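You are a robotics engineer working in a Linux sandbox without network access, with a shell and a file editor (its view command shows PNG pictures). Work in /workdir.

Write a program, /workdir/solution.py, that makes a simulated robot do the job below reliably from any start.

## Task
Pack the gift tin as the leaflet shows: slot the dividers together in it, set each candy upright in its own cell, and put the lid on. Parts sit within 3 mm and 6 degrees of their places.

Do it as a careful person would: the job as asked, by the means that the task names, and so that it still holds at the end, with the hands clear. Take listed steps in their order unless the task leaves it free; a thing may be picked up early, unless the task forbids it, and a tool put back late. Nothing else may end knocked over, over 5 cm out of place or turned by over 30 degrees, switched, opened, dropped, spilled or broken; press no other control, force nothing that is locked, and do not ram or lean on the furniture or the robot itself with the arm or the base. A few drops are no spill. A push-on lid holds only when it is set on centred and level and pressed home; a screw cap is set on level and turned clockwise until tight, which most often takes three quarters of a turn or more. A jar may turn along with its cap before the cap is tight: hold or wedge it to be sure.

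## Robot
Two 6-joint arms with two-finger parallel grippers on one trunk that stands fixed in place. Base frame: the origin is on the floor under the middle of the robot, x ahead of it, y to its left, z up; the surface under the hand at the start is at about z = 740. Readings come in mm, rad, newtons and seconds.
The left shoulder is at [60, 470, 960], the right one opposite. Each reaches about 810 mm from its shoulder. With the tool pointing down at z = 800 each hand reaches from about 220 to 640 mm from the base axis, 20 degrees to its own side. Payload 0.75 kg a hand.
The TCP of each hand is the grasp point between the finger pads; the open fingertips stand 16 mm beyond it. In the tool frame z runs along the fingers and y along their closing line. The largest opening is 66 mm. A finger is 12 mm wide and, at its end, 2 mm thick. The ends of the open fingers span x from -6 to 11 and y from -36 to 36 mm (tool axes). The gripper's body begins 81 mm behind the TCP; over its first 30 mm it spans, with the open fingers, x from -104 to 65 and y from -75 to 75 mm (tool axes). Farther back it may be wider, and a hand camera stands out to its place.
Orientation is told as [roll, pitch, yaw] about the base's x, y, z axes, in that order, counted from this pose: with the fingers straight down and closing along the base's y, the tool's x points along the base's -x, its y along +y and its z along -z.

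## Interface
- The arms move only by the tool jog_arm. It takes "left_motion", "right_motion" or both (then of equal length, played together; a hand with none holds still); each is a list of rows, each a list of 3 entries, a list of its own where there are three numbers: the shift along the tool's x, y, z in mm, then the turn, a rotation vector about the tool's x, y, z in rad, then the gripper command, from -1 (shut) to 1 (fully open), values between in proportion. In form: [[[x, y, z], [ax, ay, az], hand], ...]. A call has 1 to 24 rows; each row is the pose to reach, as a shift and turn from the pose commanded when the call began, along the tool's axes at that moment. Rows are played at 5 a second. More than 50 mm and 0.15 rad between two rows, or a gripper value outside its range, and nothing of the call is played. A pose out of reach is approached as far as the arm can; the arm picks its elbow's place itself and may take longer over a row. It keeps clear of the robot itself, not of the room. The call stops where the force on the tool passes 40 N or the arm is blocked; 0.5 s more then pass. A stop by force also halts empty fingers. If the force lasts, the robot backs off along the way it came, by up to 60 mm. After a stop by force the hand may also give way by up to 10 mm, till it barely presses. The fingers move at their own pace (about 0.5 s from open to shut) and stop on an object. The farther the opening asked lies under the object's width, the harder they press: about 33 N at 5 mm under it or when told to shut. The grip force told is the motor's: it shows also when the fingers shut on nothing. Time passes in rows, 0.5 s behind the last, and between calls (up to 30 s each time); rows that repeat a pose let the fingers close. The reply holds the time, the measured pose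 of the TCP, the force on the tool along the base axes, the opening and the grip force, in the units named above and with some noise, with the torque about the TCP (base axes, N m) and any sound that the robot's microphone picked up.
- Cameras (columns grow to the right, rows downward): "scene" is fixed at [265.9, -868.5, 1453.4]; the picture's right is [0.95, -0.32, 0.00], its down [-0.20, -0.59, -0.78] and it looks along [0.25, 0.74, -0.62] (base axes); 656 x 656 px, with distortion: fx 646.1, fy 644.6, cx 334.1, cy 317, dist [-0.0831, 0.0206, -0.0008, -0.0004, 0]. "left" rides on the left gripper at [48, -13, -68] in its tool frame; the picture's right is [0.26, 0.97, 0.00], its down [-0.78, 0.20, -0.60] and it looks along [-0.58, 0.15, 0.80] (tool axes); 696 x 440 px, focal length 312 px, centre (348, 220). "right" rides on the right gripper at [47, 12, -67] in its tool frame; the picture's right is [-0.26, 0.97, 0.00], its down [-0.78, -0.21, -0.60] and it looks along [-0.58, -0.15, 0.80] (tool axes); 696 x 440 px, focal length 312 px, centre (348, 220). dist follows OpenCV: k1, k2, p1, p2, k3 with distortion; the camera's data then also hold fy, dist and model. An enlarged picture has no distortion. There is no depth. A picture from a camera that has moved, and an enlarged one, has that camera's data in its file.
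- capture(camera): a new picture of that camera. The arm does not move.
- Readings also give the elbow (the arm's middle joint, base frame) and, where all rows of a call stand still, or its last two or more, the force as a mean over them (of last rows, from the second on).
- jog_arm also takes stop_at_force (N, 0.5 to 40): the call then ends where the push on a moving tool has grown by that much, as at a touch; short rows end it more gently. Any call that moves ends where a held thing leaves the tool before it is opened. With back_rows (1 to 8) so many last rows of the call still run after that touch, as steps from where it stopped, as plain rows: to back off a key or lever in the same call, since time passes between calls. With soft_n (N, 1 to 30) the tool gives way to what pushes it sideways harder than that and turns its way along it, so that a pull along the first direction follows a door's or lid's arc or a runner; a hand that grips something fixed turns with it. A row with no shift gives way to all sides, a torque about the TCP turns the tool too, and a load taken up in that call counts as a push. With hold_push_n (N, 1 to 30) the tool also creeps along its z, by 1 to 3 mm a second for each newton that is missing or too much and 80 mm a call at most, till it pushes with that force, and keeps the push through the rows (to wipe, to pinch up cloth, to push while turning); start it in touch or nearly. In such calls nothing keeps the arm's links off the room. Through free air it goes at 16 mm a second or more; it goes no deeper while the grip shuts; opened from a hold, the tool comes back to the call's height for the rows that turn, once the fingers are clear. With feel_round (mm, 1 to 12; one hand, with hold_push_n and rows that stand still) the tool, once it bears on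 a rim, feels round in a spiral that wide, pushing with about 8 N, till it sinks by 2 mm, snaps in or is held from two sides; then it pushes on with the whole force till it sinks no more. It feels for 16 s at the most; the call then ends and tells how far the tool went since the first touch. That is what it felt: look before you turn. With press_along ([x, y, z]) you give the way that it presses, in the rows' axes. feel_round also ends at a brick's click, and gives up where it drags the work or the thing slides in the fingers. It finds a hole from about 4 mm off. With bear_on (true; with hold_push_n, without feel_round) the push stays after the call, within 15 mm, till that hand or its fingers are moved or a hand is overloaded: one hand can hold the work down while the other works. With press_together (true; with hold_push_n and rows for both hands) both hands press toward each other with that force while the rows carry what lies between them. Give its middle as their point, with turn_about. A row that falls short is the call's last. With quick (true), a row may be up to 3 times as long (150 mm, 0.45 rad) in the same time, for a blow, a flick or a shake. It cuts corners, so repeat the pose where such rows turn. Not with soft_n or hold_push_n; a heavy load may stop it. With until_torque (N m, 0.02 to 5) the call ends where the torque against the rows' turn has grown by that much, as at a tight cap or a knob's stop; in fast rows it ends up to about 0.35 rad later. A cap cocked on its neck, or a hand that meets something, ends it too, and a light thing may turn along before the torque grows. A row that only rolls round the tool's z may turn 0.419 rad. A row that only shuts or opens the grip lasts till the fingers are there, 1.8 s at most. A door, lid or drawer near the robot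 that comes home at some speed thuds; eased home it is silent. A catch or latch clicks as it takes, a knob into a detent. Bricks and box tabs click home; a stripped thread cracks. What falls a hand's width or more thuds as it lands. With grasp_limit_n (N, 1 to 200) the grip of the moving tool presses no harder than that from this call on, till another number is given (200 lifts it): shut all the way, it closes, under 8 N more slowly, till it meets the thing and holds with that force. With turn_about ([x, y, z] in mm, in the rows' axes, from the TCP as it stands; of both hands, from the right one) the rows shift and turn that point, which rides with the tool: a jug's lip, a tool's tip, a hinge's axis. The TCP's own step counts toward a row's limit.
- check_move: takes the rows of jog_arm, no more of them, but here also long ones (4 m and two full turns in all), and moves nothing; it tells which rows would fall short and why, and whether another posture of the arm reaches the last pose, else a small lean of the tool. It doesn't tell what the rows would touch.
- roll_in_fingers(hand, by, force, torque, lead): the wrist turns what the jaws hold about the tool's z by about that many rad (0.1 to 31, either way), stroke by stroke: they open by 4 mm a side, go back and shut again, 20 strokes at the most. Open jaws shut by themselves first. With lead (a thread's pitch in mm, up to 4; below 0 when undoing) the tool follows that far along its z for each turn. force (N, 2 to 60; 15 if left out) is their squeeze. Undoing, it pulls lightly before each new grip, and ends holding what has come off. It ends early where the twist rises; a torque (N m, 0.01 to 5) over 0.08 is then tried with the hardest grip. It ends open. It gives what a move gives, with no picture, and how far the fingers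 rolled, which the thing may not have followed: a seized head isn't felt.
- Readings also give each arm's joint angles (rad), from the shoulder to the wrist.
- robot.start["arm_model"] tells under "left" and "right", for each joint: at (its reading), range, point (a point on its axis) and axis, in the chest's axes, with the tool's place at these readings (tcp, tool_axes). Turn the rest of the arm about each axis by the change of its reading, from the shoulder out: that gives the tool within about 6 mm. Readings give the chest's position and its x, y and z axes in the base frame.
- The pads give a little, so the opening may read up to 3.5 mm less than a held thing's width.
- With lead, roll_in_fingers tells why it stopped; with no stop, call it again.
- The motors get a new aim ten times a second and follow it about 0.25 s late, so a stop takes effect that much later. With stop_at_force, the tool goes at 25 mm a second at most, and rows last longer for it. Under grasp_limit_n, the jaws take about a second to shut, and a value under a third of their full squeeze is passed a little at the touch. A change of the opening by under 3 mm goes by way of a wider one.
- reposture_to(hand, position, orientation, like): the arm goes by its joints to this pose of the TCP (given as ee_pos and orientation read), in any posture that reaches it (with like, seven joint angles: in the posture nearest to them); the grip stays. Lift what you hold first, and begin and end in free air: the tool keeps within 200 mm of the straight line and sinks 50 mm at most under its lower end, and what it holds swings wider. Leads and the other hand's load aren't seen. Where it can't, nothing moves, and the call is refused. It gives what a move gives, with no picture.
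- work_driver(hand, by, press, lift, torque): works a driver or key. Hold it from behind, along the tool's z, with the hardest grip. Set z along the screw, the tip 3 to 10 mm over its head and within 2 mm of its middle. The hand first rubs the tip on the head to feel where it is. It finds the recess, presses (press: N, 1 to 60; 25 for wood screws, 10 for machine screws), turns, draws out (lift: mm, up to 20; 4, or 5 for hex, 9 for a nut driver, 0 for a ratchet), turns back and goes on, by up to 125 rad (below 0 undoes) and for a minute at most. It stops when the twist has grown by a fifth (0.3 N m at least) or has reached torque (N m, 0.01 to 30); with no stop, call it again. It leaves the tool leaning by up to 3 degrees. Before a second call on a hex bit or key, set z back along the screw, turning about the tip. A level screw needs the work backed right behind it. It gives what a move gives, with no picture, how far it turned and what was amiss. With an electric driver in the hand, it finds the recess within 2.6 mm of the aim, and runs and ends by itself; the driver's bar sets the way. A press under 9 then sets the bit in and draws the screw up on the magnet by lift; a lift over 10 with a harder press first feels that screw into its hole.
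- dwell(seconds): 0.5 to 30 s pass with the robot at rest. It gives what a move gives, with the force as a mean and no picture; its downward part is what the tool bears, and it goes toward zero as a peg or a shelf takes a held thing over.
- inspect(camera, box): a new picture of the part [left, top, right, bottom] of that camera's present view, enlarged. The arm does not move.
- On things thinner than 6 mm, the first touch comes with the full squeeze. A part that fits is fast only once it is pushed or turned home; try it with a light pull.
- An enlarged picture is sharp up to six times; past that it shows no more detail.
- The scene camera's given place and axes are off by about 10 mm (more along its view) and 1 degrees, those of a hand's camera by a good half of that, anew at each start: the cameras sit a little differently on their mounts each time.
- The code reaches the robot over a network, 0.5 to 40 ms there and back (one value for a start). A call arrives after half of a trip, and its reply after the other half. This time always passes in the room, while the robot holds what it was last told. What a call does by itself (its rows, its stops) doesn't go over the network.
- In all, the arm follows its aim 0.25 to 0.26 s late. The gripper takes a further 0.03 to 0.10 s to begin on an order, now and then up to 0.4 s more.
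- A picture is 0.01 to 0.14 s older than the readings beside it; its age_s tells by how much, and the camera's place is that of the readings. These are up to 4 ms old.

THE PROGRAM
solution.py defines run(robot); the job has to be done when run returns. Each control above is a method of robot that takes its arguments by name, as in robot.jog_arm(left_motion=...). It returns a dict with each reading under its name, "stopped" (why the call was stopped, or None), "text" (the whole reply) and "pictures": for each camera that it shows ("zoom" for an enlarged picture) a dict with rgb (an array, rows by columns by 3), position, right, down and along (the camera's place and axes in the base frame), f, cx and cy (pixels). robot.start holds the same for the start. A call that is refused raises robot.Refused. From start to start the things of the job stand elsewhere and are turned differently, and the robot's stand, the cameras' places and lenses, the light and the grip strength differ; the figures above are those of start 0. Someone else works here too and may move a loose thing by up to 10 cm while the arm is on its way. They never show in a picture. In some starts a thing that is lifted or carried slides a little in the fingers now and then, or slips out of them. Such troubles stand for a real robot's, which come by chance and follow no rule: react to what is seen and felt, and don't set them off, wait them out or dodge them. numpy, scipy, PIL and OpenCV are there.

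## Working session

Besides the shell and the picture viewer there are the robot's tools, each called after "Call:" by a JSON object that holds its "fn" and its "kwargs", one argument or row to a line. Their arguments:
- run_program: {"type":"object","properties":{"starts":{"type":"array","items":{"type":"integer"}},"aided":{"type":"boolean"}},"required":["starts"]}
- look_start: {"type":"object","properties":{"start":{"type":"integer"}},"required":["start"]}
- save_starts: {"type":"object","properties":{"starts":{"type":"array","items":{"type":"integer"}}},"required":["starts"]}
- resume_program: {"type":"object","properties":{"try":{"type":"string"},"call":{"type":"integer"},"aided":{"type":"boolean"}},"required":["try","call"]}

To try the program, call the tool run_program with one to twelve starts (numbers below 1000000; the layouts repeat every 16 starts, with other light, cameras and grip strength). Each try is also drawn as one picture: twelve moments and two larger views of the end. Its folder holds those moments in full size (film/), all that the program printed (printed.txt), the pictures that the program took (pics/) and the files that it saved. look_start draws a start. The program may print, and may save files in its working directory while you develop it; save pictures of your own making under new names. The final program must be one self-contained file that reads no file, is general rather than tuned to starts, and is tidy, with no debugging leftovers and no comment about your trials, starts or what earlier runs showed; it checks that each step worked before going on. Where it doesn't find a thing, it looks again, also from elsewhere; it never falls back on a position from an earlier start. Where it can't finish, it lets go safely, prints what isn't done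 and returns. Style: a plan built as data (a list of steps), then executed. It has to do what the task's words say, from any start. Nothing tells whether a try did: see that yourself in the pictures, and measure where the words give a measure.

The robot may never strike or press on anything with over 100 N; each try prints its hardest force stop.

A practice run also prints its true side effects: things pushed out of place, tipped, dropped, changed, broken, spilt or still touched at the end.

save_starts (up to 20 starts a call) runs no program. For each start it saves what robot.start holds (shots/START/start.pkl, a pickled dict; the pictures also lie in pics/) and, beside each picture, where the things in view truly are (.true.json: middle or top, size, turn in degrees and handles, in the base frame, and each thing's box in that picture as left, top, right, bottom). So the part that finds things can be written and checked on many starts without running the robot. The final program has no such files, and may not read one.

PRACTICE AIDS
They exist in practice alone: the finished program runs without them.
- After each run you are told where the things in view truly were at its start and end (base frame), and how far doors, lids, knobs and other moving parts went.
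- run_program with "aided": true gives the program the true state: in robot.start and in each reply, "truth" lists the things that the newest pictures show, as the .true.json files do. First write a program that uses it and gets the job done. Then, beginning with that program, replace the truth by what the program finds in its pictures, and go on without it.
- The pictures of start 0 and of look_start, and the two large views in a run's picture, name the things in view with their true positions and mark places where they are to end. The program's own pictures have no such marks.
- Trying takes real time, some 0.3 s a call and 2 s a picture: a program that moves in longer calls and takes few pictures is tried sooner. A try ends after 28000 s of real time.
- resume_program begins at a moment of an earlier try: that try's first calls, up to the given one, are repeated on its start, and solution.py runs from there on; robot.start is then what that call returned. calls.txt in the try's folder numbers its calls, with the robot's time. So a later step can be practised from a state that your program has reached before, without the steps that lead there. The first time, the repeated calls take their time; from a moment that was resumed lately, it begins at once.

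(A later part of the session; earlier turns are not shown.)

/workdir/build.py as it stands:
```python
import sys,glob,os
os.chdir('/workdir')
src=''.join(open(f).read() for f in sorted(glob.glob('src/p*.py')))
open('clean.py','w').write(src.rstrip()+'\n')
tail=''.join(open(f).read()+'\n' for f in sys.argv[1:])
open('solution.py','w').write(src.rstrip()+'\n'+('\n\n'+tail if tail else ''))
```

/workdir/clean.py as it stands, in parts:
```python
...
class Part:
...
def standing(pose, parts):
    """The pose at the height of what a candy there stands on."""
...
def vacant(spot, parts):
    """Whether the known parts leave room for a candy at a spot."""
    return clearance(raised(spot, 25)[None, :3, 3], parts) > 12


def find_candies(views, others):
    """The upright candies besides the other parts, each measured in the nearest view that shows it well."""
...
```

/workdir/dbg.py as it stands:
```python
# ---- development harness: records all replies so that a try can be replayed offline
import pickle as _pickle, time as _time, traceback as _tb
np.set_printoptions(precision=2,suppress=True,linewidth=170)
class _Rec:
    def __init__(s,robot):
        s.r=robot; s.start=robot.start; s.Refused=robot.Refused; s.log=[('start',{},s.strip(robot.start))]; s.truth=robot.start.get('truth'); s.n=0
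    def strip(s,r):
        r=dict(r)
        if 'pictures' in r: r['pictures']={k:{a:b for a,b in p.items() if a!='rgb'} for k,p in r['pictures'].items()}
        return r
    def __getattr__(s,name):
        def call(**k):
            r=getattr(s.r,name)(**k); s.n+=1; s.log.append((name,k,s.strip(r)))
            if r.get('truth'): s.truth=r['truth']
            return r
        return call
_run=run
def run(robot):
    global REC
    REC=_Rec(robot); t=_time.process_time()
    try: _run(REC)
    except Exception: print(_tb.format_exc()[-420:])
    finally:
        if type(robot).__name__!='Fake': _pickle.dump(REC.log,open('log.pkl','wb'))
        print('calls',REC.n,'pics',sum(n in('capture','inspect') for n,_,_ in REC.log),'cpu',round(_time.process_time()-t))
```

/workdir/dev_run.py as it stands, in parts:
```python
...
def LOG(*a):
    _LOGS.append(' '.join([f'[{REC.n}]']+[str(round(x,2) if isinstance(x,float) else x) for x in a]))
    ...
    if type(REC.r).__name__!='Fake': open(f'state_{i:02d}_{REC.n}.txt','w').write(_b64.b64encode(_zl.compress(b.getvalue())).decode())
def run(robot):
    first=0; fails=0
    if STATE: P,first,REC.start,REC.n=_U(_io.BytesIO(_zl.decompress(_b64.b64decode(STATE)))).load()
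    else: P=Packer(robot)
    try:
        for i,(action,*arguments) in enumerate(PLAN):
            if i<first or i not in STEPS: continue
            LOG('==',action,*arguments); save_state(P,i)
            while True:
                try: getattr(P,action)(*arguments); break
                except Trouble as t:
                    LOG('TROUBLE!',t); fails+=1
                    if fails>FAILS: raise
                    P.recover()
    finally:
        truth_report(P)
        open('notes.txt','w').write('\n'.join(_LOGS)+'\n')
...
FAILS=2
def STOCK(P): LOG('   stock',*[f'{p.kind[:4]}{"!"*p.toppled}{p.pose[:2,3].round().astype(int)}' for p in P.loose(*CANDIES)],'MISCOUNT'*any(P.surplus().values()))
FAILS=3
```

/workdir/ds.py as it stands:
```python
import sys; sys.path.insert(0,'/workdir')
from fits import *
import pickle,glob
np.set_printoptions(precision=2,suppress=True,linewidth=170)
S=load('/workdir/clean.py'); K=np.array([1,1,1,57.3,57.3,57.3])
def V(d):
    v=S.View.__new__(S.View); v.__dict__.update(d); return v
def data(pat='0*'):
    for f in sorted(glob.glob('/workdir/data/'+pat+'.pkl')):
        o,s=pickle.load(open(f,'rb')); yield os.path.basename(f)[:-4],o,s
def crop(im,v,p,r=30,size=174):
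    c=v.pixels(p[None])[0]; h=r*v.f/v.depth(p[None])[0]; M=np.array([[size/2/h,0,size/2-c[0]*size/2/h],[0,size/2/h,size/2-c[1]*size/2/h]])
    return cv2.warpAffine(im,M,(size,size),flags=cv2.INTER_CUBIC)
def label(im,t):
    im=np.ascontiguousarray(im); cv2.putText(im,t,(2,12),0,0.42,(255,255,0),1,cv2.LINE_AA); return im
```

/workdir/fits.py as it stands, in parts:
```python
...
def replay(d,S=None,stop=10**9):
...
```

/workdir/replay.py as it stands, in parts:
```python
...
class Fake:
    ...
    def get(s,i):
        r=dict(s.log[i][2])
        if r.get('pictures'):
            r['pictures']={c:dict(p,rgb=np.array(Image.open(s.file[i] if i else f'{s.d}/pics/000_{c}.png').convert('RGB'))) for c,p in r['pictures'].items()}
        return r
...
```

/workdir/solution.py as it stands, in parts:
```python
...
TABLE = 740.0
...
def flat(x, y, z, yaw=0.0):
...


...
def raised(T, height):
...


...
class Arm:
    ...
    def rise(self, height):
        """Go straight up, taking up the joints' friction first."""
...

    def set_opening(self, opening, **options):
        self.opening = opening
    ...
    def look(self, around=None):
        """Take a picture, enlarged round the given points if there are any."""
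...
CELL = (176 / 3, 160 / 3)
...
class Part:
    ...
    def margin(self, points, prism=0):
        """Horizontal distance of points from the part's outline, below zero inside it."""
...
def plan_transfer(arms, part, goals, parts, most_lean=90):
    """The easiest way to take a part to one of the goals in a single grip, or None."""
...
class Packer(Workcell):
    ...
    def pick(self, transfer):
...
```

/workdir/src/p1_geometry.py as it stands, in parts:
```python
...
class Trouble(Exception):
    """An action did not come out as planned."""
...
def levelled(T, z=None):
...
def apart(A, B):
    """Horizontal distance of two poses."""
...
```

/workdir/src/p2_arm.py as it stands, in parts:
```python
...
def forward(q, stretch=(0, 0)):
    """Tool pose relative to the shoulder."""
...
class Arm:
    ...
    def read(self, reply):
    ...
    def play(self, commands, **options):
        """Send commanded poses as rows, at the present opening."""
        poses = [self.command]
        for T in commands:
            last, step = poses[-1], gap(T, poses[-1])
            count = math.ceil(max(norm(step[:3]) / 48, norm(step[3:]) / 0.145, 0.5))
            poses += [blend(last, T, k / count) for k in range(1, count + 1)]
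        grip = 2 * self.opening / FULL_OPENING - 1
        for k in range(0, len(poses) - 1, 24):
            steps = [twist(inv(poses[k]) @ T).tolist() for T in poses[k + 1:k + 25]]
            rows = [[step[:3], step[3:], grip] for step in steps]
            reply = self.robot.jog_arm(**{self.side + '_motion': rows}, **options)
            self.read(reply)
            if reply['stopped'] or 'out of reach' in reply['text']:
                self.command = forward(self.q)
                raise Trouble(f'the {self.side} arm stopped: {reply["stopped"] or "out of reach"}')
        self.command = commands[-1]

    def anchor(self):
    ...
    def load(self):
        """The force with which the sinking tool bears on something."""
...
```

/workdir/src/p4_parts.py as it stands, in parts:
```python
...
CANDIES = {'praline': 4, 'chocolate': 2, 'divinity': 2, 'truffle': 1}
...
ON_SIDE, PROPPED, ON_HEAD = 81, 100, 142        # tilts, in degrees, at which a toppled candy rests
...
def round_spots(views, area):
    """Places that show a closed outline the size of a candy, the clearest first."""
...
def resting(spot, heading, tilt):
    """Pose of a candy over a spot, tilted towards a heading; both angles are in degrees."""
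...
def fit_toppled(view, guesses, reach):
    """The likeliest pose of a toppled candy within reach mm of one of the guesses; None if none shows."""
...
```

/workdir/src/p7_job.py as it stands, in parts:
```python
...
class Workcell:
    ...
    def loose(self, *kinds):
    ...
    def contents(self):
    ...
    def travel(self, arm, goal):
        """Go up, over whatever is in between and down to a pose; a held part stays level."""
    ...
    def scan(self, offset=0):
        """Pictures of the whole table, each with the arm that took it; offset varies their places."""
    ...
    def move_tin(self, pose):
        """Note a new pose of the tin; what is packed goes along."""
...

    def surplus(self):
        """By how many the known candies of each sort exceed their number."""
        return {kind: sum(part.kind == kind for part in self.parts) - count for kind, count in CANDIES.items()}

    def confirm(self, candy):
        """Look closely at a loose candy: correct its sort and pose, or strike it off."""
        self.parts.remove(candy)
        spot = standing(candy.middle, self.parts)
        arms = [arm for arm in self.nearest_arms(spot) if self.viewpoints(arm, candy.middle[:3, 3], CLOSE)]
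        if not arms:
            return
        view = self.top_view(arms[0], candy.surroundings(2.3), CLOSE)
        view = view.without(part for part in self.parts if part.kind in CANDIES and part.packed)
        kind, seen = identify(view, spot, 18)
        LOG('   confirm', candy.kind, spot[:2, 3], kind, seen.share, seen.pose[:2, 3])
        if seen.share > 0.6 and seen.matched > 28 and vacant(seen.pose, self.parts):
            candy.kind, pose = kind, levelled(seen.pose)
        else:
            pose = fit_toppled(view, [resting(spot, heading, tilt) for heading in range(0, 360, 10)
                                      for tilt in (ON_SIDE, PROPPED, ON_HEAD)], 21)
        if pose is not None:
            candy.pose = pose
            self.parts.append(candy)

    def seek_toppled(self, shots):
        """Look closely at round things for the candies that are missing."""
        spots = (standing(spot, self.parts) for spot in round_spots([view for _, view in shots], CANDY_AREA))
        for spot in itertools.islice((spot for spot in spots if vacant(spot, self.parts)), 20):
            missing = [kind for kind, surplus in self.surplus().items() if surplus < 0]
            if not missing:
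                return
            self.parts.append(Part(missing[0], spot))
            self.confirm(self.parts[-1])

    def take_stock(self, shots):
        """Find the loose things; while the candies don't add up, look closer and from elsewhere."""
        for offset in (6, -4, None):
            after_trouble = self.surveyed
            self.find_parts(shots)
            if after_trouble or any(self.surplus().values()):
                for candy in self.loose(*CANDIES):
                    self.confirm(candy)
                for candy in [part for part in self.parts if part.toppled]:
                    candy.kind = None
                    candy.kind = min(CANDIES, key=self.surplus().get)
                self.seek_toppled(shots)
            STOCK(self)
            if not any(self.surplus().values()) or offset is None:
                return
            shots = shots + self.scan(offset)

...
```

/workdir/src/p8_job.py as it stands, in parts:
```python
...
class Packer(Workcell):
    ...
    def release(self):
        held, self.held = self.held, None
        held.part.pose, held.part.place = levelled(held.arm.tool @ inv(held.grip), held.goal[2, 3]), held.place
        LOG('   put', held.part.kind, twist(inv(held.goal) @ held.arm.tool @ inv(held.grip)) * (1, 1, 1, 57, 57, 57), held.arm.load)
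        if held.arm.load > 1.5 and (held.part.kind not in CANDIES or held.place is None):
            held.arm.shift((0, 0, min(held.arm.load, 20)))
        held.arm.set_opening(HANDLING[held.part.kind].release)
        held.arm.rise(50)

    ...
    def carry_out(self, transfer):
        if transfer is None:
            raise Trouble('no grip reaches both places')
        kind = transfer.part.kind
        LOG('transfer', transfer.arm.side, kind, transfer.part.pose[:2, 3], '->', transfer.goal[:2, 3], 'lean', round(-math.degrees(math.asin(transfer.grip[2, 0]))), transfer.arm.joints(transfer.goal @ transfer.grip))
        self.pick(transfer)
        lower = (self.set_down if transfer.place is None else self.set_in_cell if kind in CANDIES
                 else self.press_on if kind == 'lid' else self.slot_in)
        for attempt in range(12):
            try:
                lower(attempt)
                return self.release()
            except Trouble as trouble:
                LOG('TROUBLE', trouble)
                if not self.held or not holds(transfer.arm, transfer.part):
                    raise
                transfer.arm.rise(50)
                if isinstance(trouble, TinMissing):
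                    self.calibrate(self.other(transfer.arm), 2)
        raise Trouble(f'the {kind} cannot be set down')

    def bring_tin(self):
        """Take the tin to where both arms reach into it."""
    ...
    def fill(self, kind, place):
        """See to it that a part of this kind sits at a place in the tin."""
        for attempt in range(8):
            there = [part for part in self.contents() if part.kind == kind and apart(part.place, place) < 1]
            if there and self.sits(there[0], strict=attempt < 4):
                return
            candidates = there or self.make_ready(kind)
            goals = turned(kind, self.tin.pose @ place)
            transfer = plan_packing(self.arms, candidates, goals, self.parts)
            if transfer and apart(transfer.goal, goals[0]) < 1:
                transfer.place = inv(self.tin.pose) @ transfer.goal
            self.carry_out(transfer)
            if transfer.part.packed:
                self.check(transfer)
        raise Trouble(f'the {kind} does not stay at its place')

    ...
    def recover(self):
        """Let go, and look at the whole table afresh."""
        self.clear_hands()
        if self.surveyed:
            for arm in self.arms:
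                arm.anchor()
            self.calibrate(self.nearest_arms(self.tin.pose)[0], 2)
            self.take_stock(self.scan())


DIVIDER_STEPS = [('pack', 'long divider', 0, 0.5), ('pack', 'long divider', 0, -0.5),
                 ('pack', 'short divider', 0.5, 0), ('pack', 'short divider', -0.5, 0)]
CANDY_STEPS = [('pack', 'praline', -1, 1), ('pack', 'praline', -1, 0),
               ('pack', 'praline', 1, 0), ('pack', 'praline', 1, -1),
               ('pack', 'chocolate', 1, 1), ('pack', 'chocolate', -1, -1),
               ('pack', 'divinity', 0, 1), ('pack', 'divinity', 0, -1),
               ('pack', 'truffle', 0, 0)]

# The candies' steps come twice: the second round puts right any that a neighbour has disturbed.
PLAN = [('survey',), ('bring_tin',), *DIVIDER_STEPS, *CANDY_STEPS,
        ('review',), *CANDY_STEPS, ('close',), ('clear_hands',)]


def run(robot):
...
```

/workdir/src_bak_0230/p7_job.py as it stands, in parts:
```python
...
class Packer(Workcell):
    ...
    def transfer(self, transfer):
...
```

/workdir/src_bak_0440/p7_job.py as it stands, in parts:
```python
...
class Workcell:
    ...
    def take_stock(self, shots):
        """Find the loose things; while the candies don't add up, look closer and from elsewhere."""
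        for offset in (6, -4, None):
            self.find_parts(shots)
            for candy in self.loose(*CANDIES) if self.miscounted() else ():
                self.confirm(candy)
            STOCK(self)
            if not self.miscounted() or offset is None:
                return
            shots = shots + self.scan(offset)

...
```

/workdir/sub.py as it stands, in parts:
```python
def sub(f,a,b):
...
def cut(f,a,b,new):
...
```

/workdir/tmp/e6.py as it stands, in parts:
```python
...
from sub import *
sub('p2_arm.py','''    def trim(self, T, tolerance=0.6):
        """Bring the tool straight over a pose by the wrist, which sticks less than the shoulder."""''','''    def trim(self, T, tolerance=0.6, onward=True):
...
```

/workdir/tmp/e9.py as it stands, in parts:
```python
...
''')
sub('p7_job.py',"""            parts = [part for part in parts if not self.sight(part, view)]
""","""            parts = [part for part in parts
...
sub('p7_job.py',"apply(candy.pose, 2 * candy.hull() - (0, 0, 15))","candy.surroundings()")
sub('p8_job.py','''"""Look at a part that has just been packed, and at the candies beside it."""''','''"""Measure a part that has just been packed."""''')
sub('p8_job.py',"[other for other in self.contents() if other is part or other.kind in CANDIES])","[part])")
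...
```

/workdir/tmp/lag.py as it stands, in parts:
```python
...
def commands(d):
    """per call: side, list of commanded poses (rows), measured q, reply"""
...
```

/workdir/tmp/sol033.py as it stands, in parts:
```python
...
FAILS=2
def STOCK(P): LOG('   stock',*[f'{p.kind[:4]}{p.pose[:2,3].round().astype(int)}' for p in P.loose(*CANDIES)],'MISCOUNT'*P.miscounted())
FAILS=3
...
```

```bash
cd /workdir && cat > tmp/ed1.py <<'E'
from sub import *
sub('p7_job.py',"""        if seen.share > 0.6 and seen.matched > 28 and vacant(seen.pose, self.parts):
            candy.kind, pose = kind, levelled(seen.pose)
        else:
            pose = fit_toppled(view, [resting(spot, heading, tilt) for heading in range(0, 360, 10)
                                      for tilt in (ON_SIDE, PROPPED, ON_HEAD)], 21)
        if pose is not None:
            candy.pose = pose
            self.parts.append(candy)
""","""        if seen.share > 0.6 and seen.matched > 28 and vacant(seen.pose, self.parts):
            self.parts.append(Part(kind, levelled(seen.pose)))
        elif self.missing():
            pose = fit_toppled(view, [resting(spot, heading, tilt) for heading in range(0, 360, 10)
                                      for tilt in (ON_SIDE, PROPPED, ON_HEAD)], 21)
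            if pose is not None:
                self.parts.append(Part(self.missing()[0], pose))
""")
cut('p7_job.py',"    def surplus(self):","    def confirm(",'''    def count(self, kind):
        return sum(part.kind == kind for part in self.parts)

    def missing(self):
        return [kind for kind, number in CANDIES.items() if self.count(kind) < number]

    def miscounted(self):
        return any(self.count(kind) != number for kind, number in CANDIES.items())

''')
sub('p7_job.py',"""            missing = [kind for kind, surplus in self.surplus().items() if surplus < 0]
            if not missing:
                return
            self.parts.append(Part(missing[0], spot))
            self.confirm(self.parts[-1])
""","""            if not self.missing():
                return
            self.parts.append(Part(self.missing()[0], spot))
            self.confirm(self.parts[-1])
""")
sub('p7_job.py',"""                for candy in [part for part in self.parts if part.toppled]:
                    candy.kind = None
                    candy.kind = min(CANDIES, key=self.surplus().get)
""","")
sub('p7_job.py',"any(self.surplus().values())","self.miscounted()")
sub('p2_arm.py',"""            self.read(reply)
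            if reply['stopped'] or 'out of reach' in reply['text']:
                self.command = forward(self.q)
                raise Trouble(f'the {self.side} arm stopped: {reply["stopped"] or "out of reach"}')
        self.command = commands[-1]
""","""            self.read(reply)
            if reply['stopped'] or 'out of reach' in reply['text']:
                self.command = forward(self.q)
                raise Trouble(f'the {self.side} arm stopped: {reply["stopped"] or "out of reach"}')
            self.command = poses[k + len(rows)]
""")
sub('p8_job.py',"""        held.part.pose, held.part.place = levelled(held.arm.tool @ inv(held.grip), held.goal[2, 3]), held.place
""","""        pose = levelled(held.arm.tool @ inv(held.grip), held.goal[2, 3])
        if held.part is self.tin:
            self.move_tin(pose)
        held.part.pose, held.part.place = pose, held.place
""")
sub('p8_job.py',"""            if transfer and apart(transfer.goal, goals[0]) < 1:
                transfer.place""","""            if transfer is None:
                self.bring_tin()
                continue
            if apart(transfer.goal, goals[0]) < 1:
                transfer.place""")
sub('p8_job.py',"raise Trouble(f'the {kind} does not stay at its place')","raise Trouble(f'the {kind} cannot be brought to its place')")
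sub('p8_job.py',"""            self.take_stock(self.scan())

""","""            self.take_stock(self.scan())

    def perform(self, action, *arguments):
        \"\"\"Do a step of the plan, starting afresh after each setback; tells whether it is done.\"\"\"
        for attempt in range(5):
            try:
                if attempt:
                    self.recover()
                getattr(self, action)(*arguments)
                return True
            except (Trouble, self.robot.Refused, ValueError, cv2.error) as setback:
                LOG('TROUBLE!', repr(setback), not isinstance(setback, Trouble) and _tb.format_exc())
                print(f'{describe((action, *arguments))}: {setback}')
        return False

""")
cut('p8_job.py',"def run(robot):",None,'''def describe(step):
    return ' '.join(str(word).replace('_', ' ') for word in step)


def run(robot):
    packer = Packer(robot)
    for index, step in enumerate(PLAN):
        if not packer.perform(*step):
            packer.perform('clear_hands')
            print('Not done:', '; '.join(dict.fromkeys(map(describe, PLAN[index:-1]))))
            return
    print('The tin is packed and closed.')
''')
s=open('/workdir/dev_run.py').read()
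i=s.index("            while True:"); j=s.index("    finally:")
s=s[:i]+"""            if not P.perform(action,*arguments): P.perform('clear_hands'); print('NOT DONE',action,*arguments); break
"""+s[j:]
s=s.replace("any(P.surplus().values())","P.miscounted()")
open('/workdir/dev_run.py','w').write(s)
E
python tmp/ed1.py && python build.py dev_run.py dbg.py && cat tmp/d2.py && cat > tmp/dr4.py <<'E'
from ds import *
S.LOG=lambda *a:L.append(a); L=[]
for f in sorted(glob.glob('/workdir/runs/034_start*/drop.pkl')):
    d=pickle.load(open(f,'rb')); views=[V(v) for v in d['views']]; parts=[S.Part(*p) for p in d['parts']]
    fixed=[p for p in parts if p.kind not in S.CANDIES]
    T=[x for x in d['truth'] if x['size'][0]==35 and x['centre'][2]>700]
    up=S.find_candies(views,fixed); out=[]
    spots=[s for s in (S.standing(s,fixed) for s in S.round_spots(views,S.CANDY_AREA)) if S.vacant(s,fixed+up)]
    for s in spots[:20]:
        k=min(T,key=lambda t:np.linalg.norm(np.array(t['centre'][:2])-s[:2,3])); e=np.linalg.norm(np.array(k['centre'][:2])-s[:2,3])
        out.append('[%s %d e%.0f]'%(k['name'][-6:],k.get('tilt',0),e) if e<25 else '%d,%d'%tuple(s[:2,3]))
    print(f[-14:-9],'upright',len(up),'toppled',sum(x.get('tilt',0)>20 for x in T),' '.join(out))
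    for c in d['close']:
        x=min([t for t in c['truth'] if c['kind'] in t['name']],key=lambda t:np.linalg.norm(np.array(t['centre'][:2])-c['guess'][:2,3]))
        if x.get('tilt',0)>20:
            p=S.fit_toppled(V(c['view']),[S.resting(c['guess'],h,t) for h in range(0,360,10) for t in (81,100,142)],21); print('    ',x['tilt'],L[-1][1:])
E
python tmp/dr4.py
```

```text
import sys; sys.path.insert(0,'/workdir')
from ds import *
from tmp.d1 import compare,KIND
S.LOG=lambda *a:0
ims=[]
for n,o,s in data(sys.argv[1]):
    for e in s[:2]:
        others=[S.Part(*p) for p in e['parts'] if p[2] is not None or p[0] not in S.CANDIES and not ('divider' in p[0] and e['call']>400) and not (p[0]=='rack' and e['call']>400)]
        C=S.find_candies([V(v) for v in e['views']],others)
        out=[x for x in compare([(p.kind,p.pose,p.place) for p in others+C],e['truth'],e['parts'][0][1]) if not any(k in x for k in('divider','rack','lid','tray'))]
        print(n[2:3],n[-2:],e['call'],len(C),'; '.join(out),flush=True)
art48 upright 8 toppled 1 [ruffle 142 e15] 229,-293 234,-69 238,140 441,262 363,226 712,262 703,116 697,-134 411,248 450,236 487,163 466,199 699,-171 328,211 379,82 706,-362 555,119 372,112 360,151
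     142 (np.float64(0.7777440689119547), array([ 0.47,  0.4 , -0.79]))
art50 upright 14 toppled 1 216,-189 439,224 403,221 681,257 352,215 216,-276 447,118 679,113 433,196 316,211 252,-632 324,143 322,104 228,278 523,253 445,157 408,112 352,187 402,191 357,148
     142 (np.float64(0.7422614549116365), array([-0.4 ,  0.47, -0.79]))
art53 upright 7 toppled 2 [colate 81 e7] 558,298 711,296 366,254 469,382 394,251 369,392 441,247 447,274 457,352 226,289 334,394 451,310 399,388 321,289 690,401 223,-47 702,335 258,-635 331,326
     81 (0.6, False)
     81 (np.float64(0.8373040928972816), array([-0.93, -0.34,  0.16]))
     81 (np.float64(0.8650714167314227), array([0.93, 0.34, 0.16]))
art55 upright 9 toppled 1 [ candy 81 e7] 226,-326 486,388 634,347 216,-279 223,298 391,278 444,260 219,-194 274,-386 663,58 469,365 448,292 360,292 226,-53 307,310 345,365 462,326 328,331 435,376
     81 (np.float64(0.823066333347818), array([-0.34,  0.93,  0.16]))
art58 upright 7 toppled 3 [ candy 81 e7] 228,-62 384,275 757,238 630,298 [raline 142 e13] 469,299 376,-396 462,272 478,379 768,271 [raline 142 e14] 418,275 474,340 324,286 345,311 352,346 651,395 387,386 438,382
     92 (np.float64(0.8060963819517345), array([-0.63, -0.75, -0.17]))
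     81 (np.float64(0.8436661248521204), array([-0.17,  0.97,  0.16]))
     142 (np.float64(0.7089791644136989), array([-0.11,  0.61, -0.79]))
art60 upright 9 toppled 1 225,296 376,290 603,277 481,407 480,379 222,-269 223,-185 463,277 258,-633 312,304 600,242 460,302 687,-179 468,344 388,398 222,-153 337,328 433,388 226,-57 745,428
     82 (np.float64(0.8097634563219728), array([-0.97, -0.17,  0.16]))
```

```bash
cd /workdir && sed -i 's/if vacant(spot, self.parts)), 20)/if vacant(spot, self.parts)), 25)/' src/p7_job.py && cat > tmp/inject.py <<'E'
_fill=Packer.fill; _INJ={}
def _topple(P,kind,mode,rng):
    candy=P.loose(kind)[0]; t=None
    for _ in range(40):
        if mode=='tin':
            free=[(c,r) for c in (-1,0,1) for r in (-1,0,1) if all(apart(p.place,flat(c*CELL[0],r*CELL[1],0))>5 for p in P.contents())]
            c,r=free[rng.integers(len(free))]; spot=P.tin.pose@flat(c*CELL[0],r*CELL[1],42)
        else:
            spot=standing(flat(rng.uniform(320,600),rng.uniform(-330,250),TABLE),P.parts)
            if min(p.margin(spot[:3,3]) for p in P.parts if p is not candy and p.kind!='tray')<35: continue
            spot=raised(spot,22)
        tilt=rng.choice([81,100,108]) if mode=='table' else 81
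        t=plan_transfer(P.arms,candy,[resting(spot,h,tilt) for h in rng.uniform(0,360,6)],P.parts)
        if t: break
    if not t: return LOG('INJECT none')
    P.pick(t); t.origin.pose=t.goal; P.travel(t.arm,t.goal@t.grip); t.arm.set_opening(60.); P.held=None; t.arm.rise(50); t.arm.look()
    x=min([x for x in REC.truth if kind in x['name']],key=lambda x:norm(np.array(x['centre'][:2])-t.goal[:2,3]),default={})
    LOG('INJECT',mode,kind,x.get('centre'),x.get('tilt'))
    raise Trouble('injected drop')
def fill(self,kind,place):
    if 'rng' not in _INJ:
        rng=_INJ['rng']=np.random.default_rng(int(abs(REC.start['left_ee_pos'][0]*10+REC.start['right_ee_pos'][1]*1000)))
        _INJ['plan']={int(rng.integers(0,9)):str(m) for m in rng.choice(['table','tin','table'],2)} if rng.random()<0.8 else {}
        LOG('INJECT plan',_INJ['plan'])
    n=sum(p.kind in CANDIES for p in self.contents())
    if kind in CANDIES and n in _INJ['plan'] and self.loose(kind): _topple(self,kind,_INJ['plan'].pop(n),_INJ['rng'])
    return _fill(self,kind,place)
Packer.fill=fill
E
python build.py dev_run.py tmp/inject.py dbg.py && cp solution.py tmp/sol035.py && python tmp/d2.py '033_start3*' 2>&1 | tail -14; python -c "
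import sys; sys.path.insert(0,'/workdir')
from fits import *
S,F=replay(glob.glob('/workdir/runs/034_start48')[0],stop=95); print(len(F))"
```

```text
3 33 95 9 
3 35 95 9 
3 35 246 9 
3 36 98 9 
3 36 677 5 MISS praline [ 445. -145.  760.] t142
3 37 101 9 
3 37 193 9 
3 39 97 9 
3 39 696 5 
46
```

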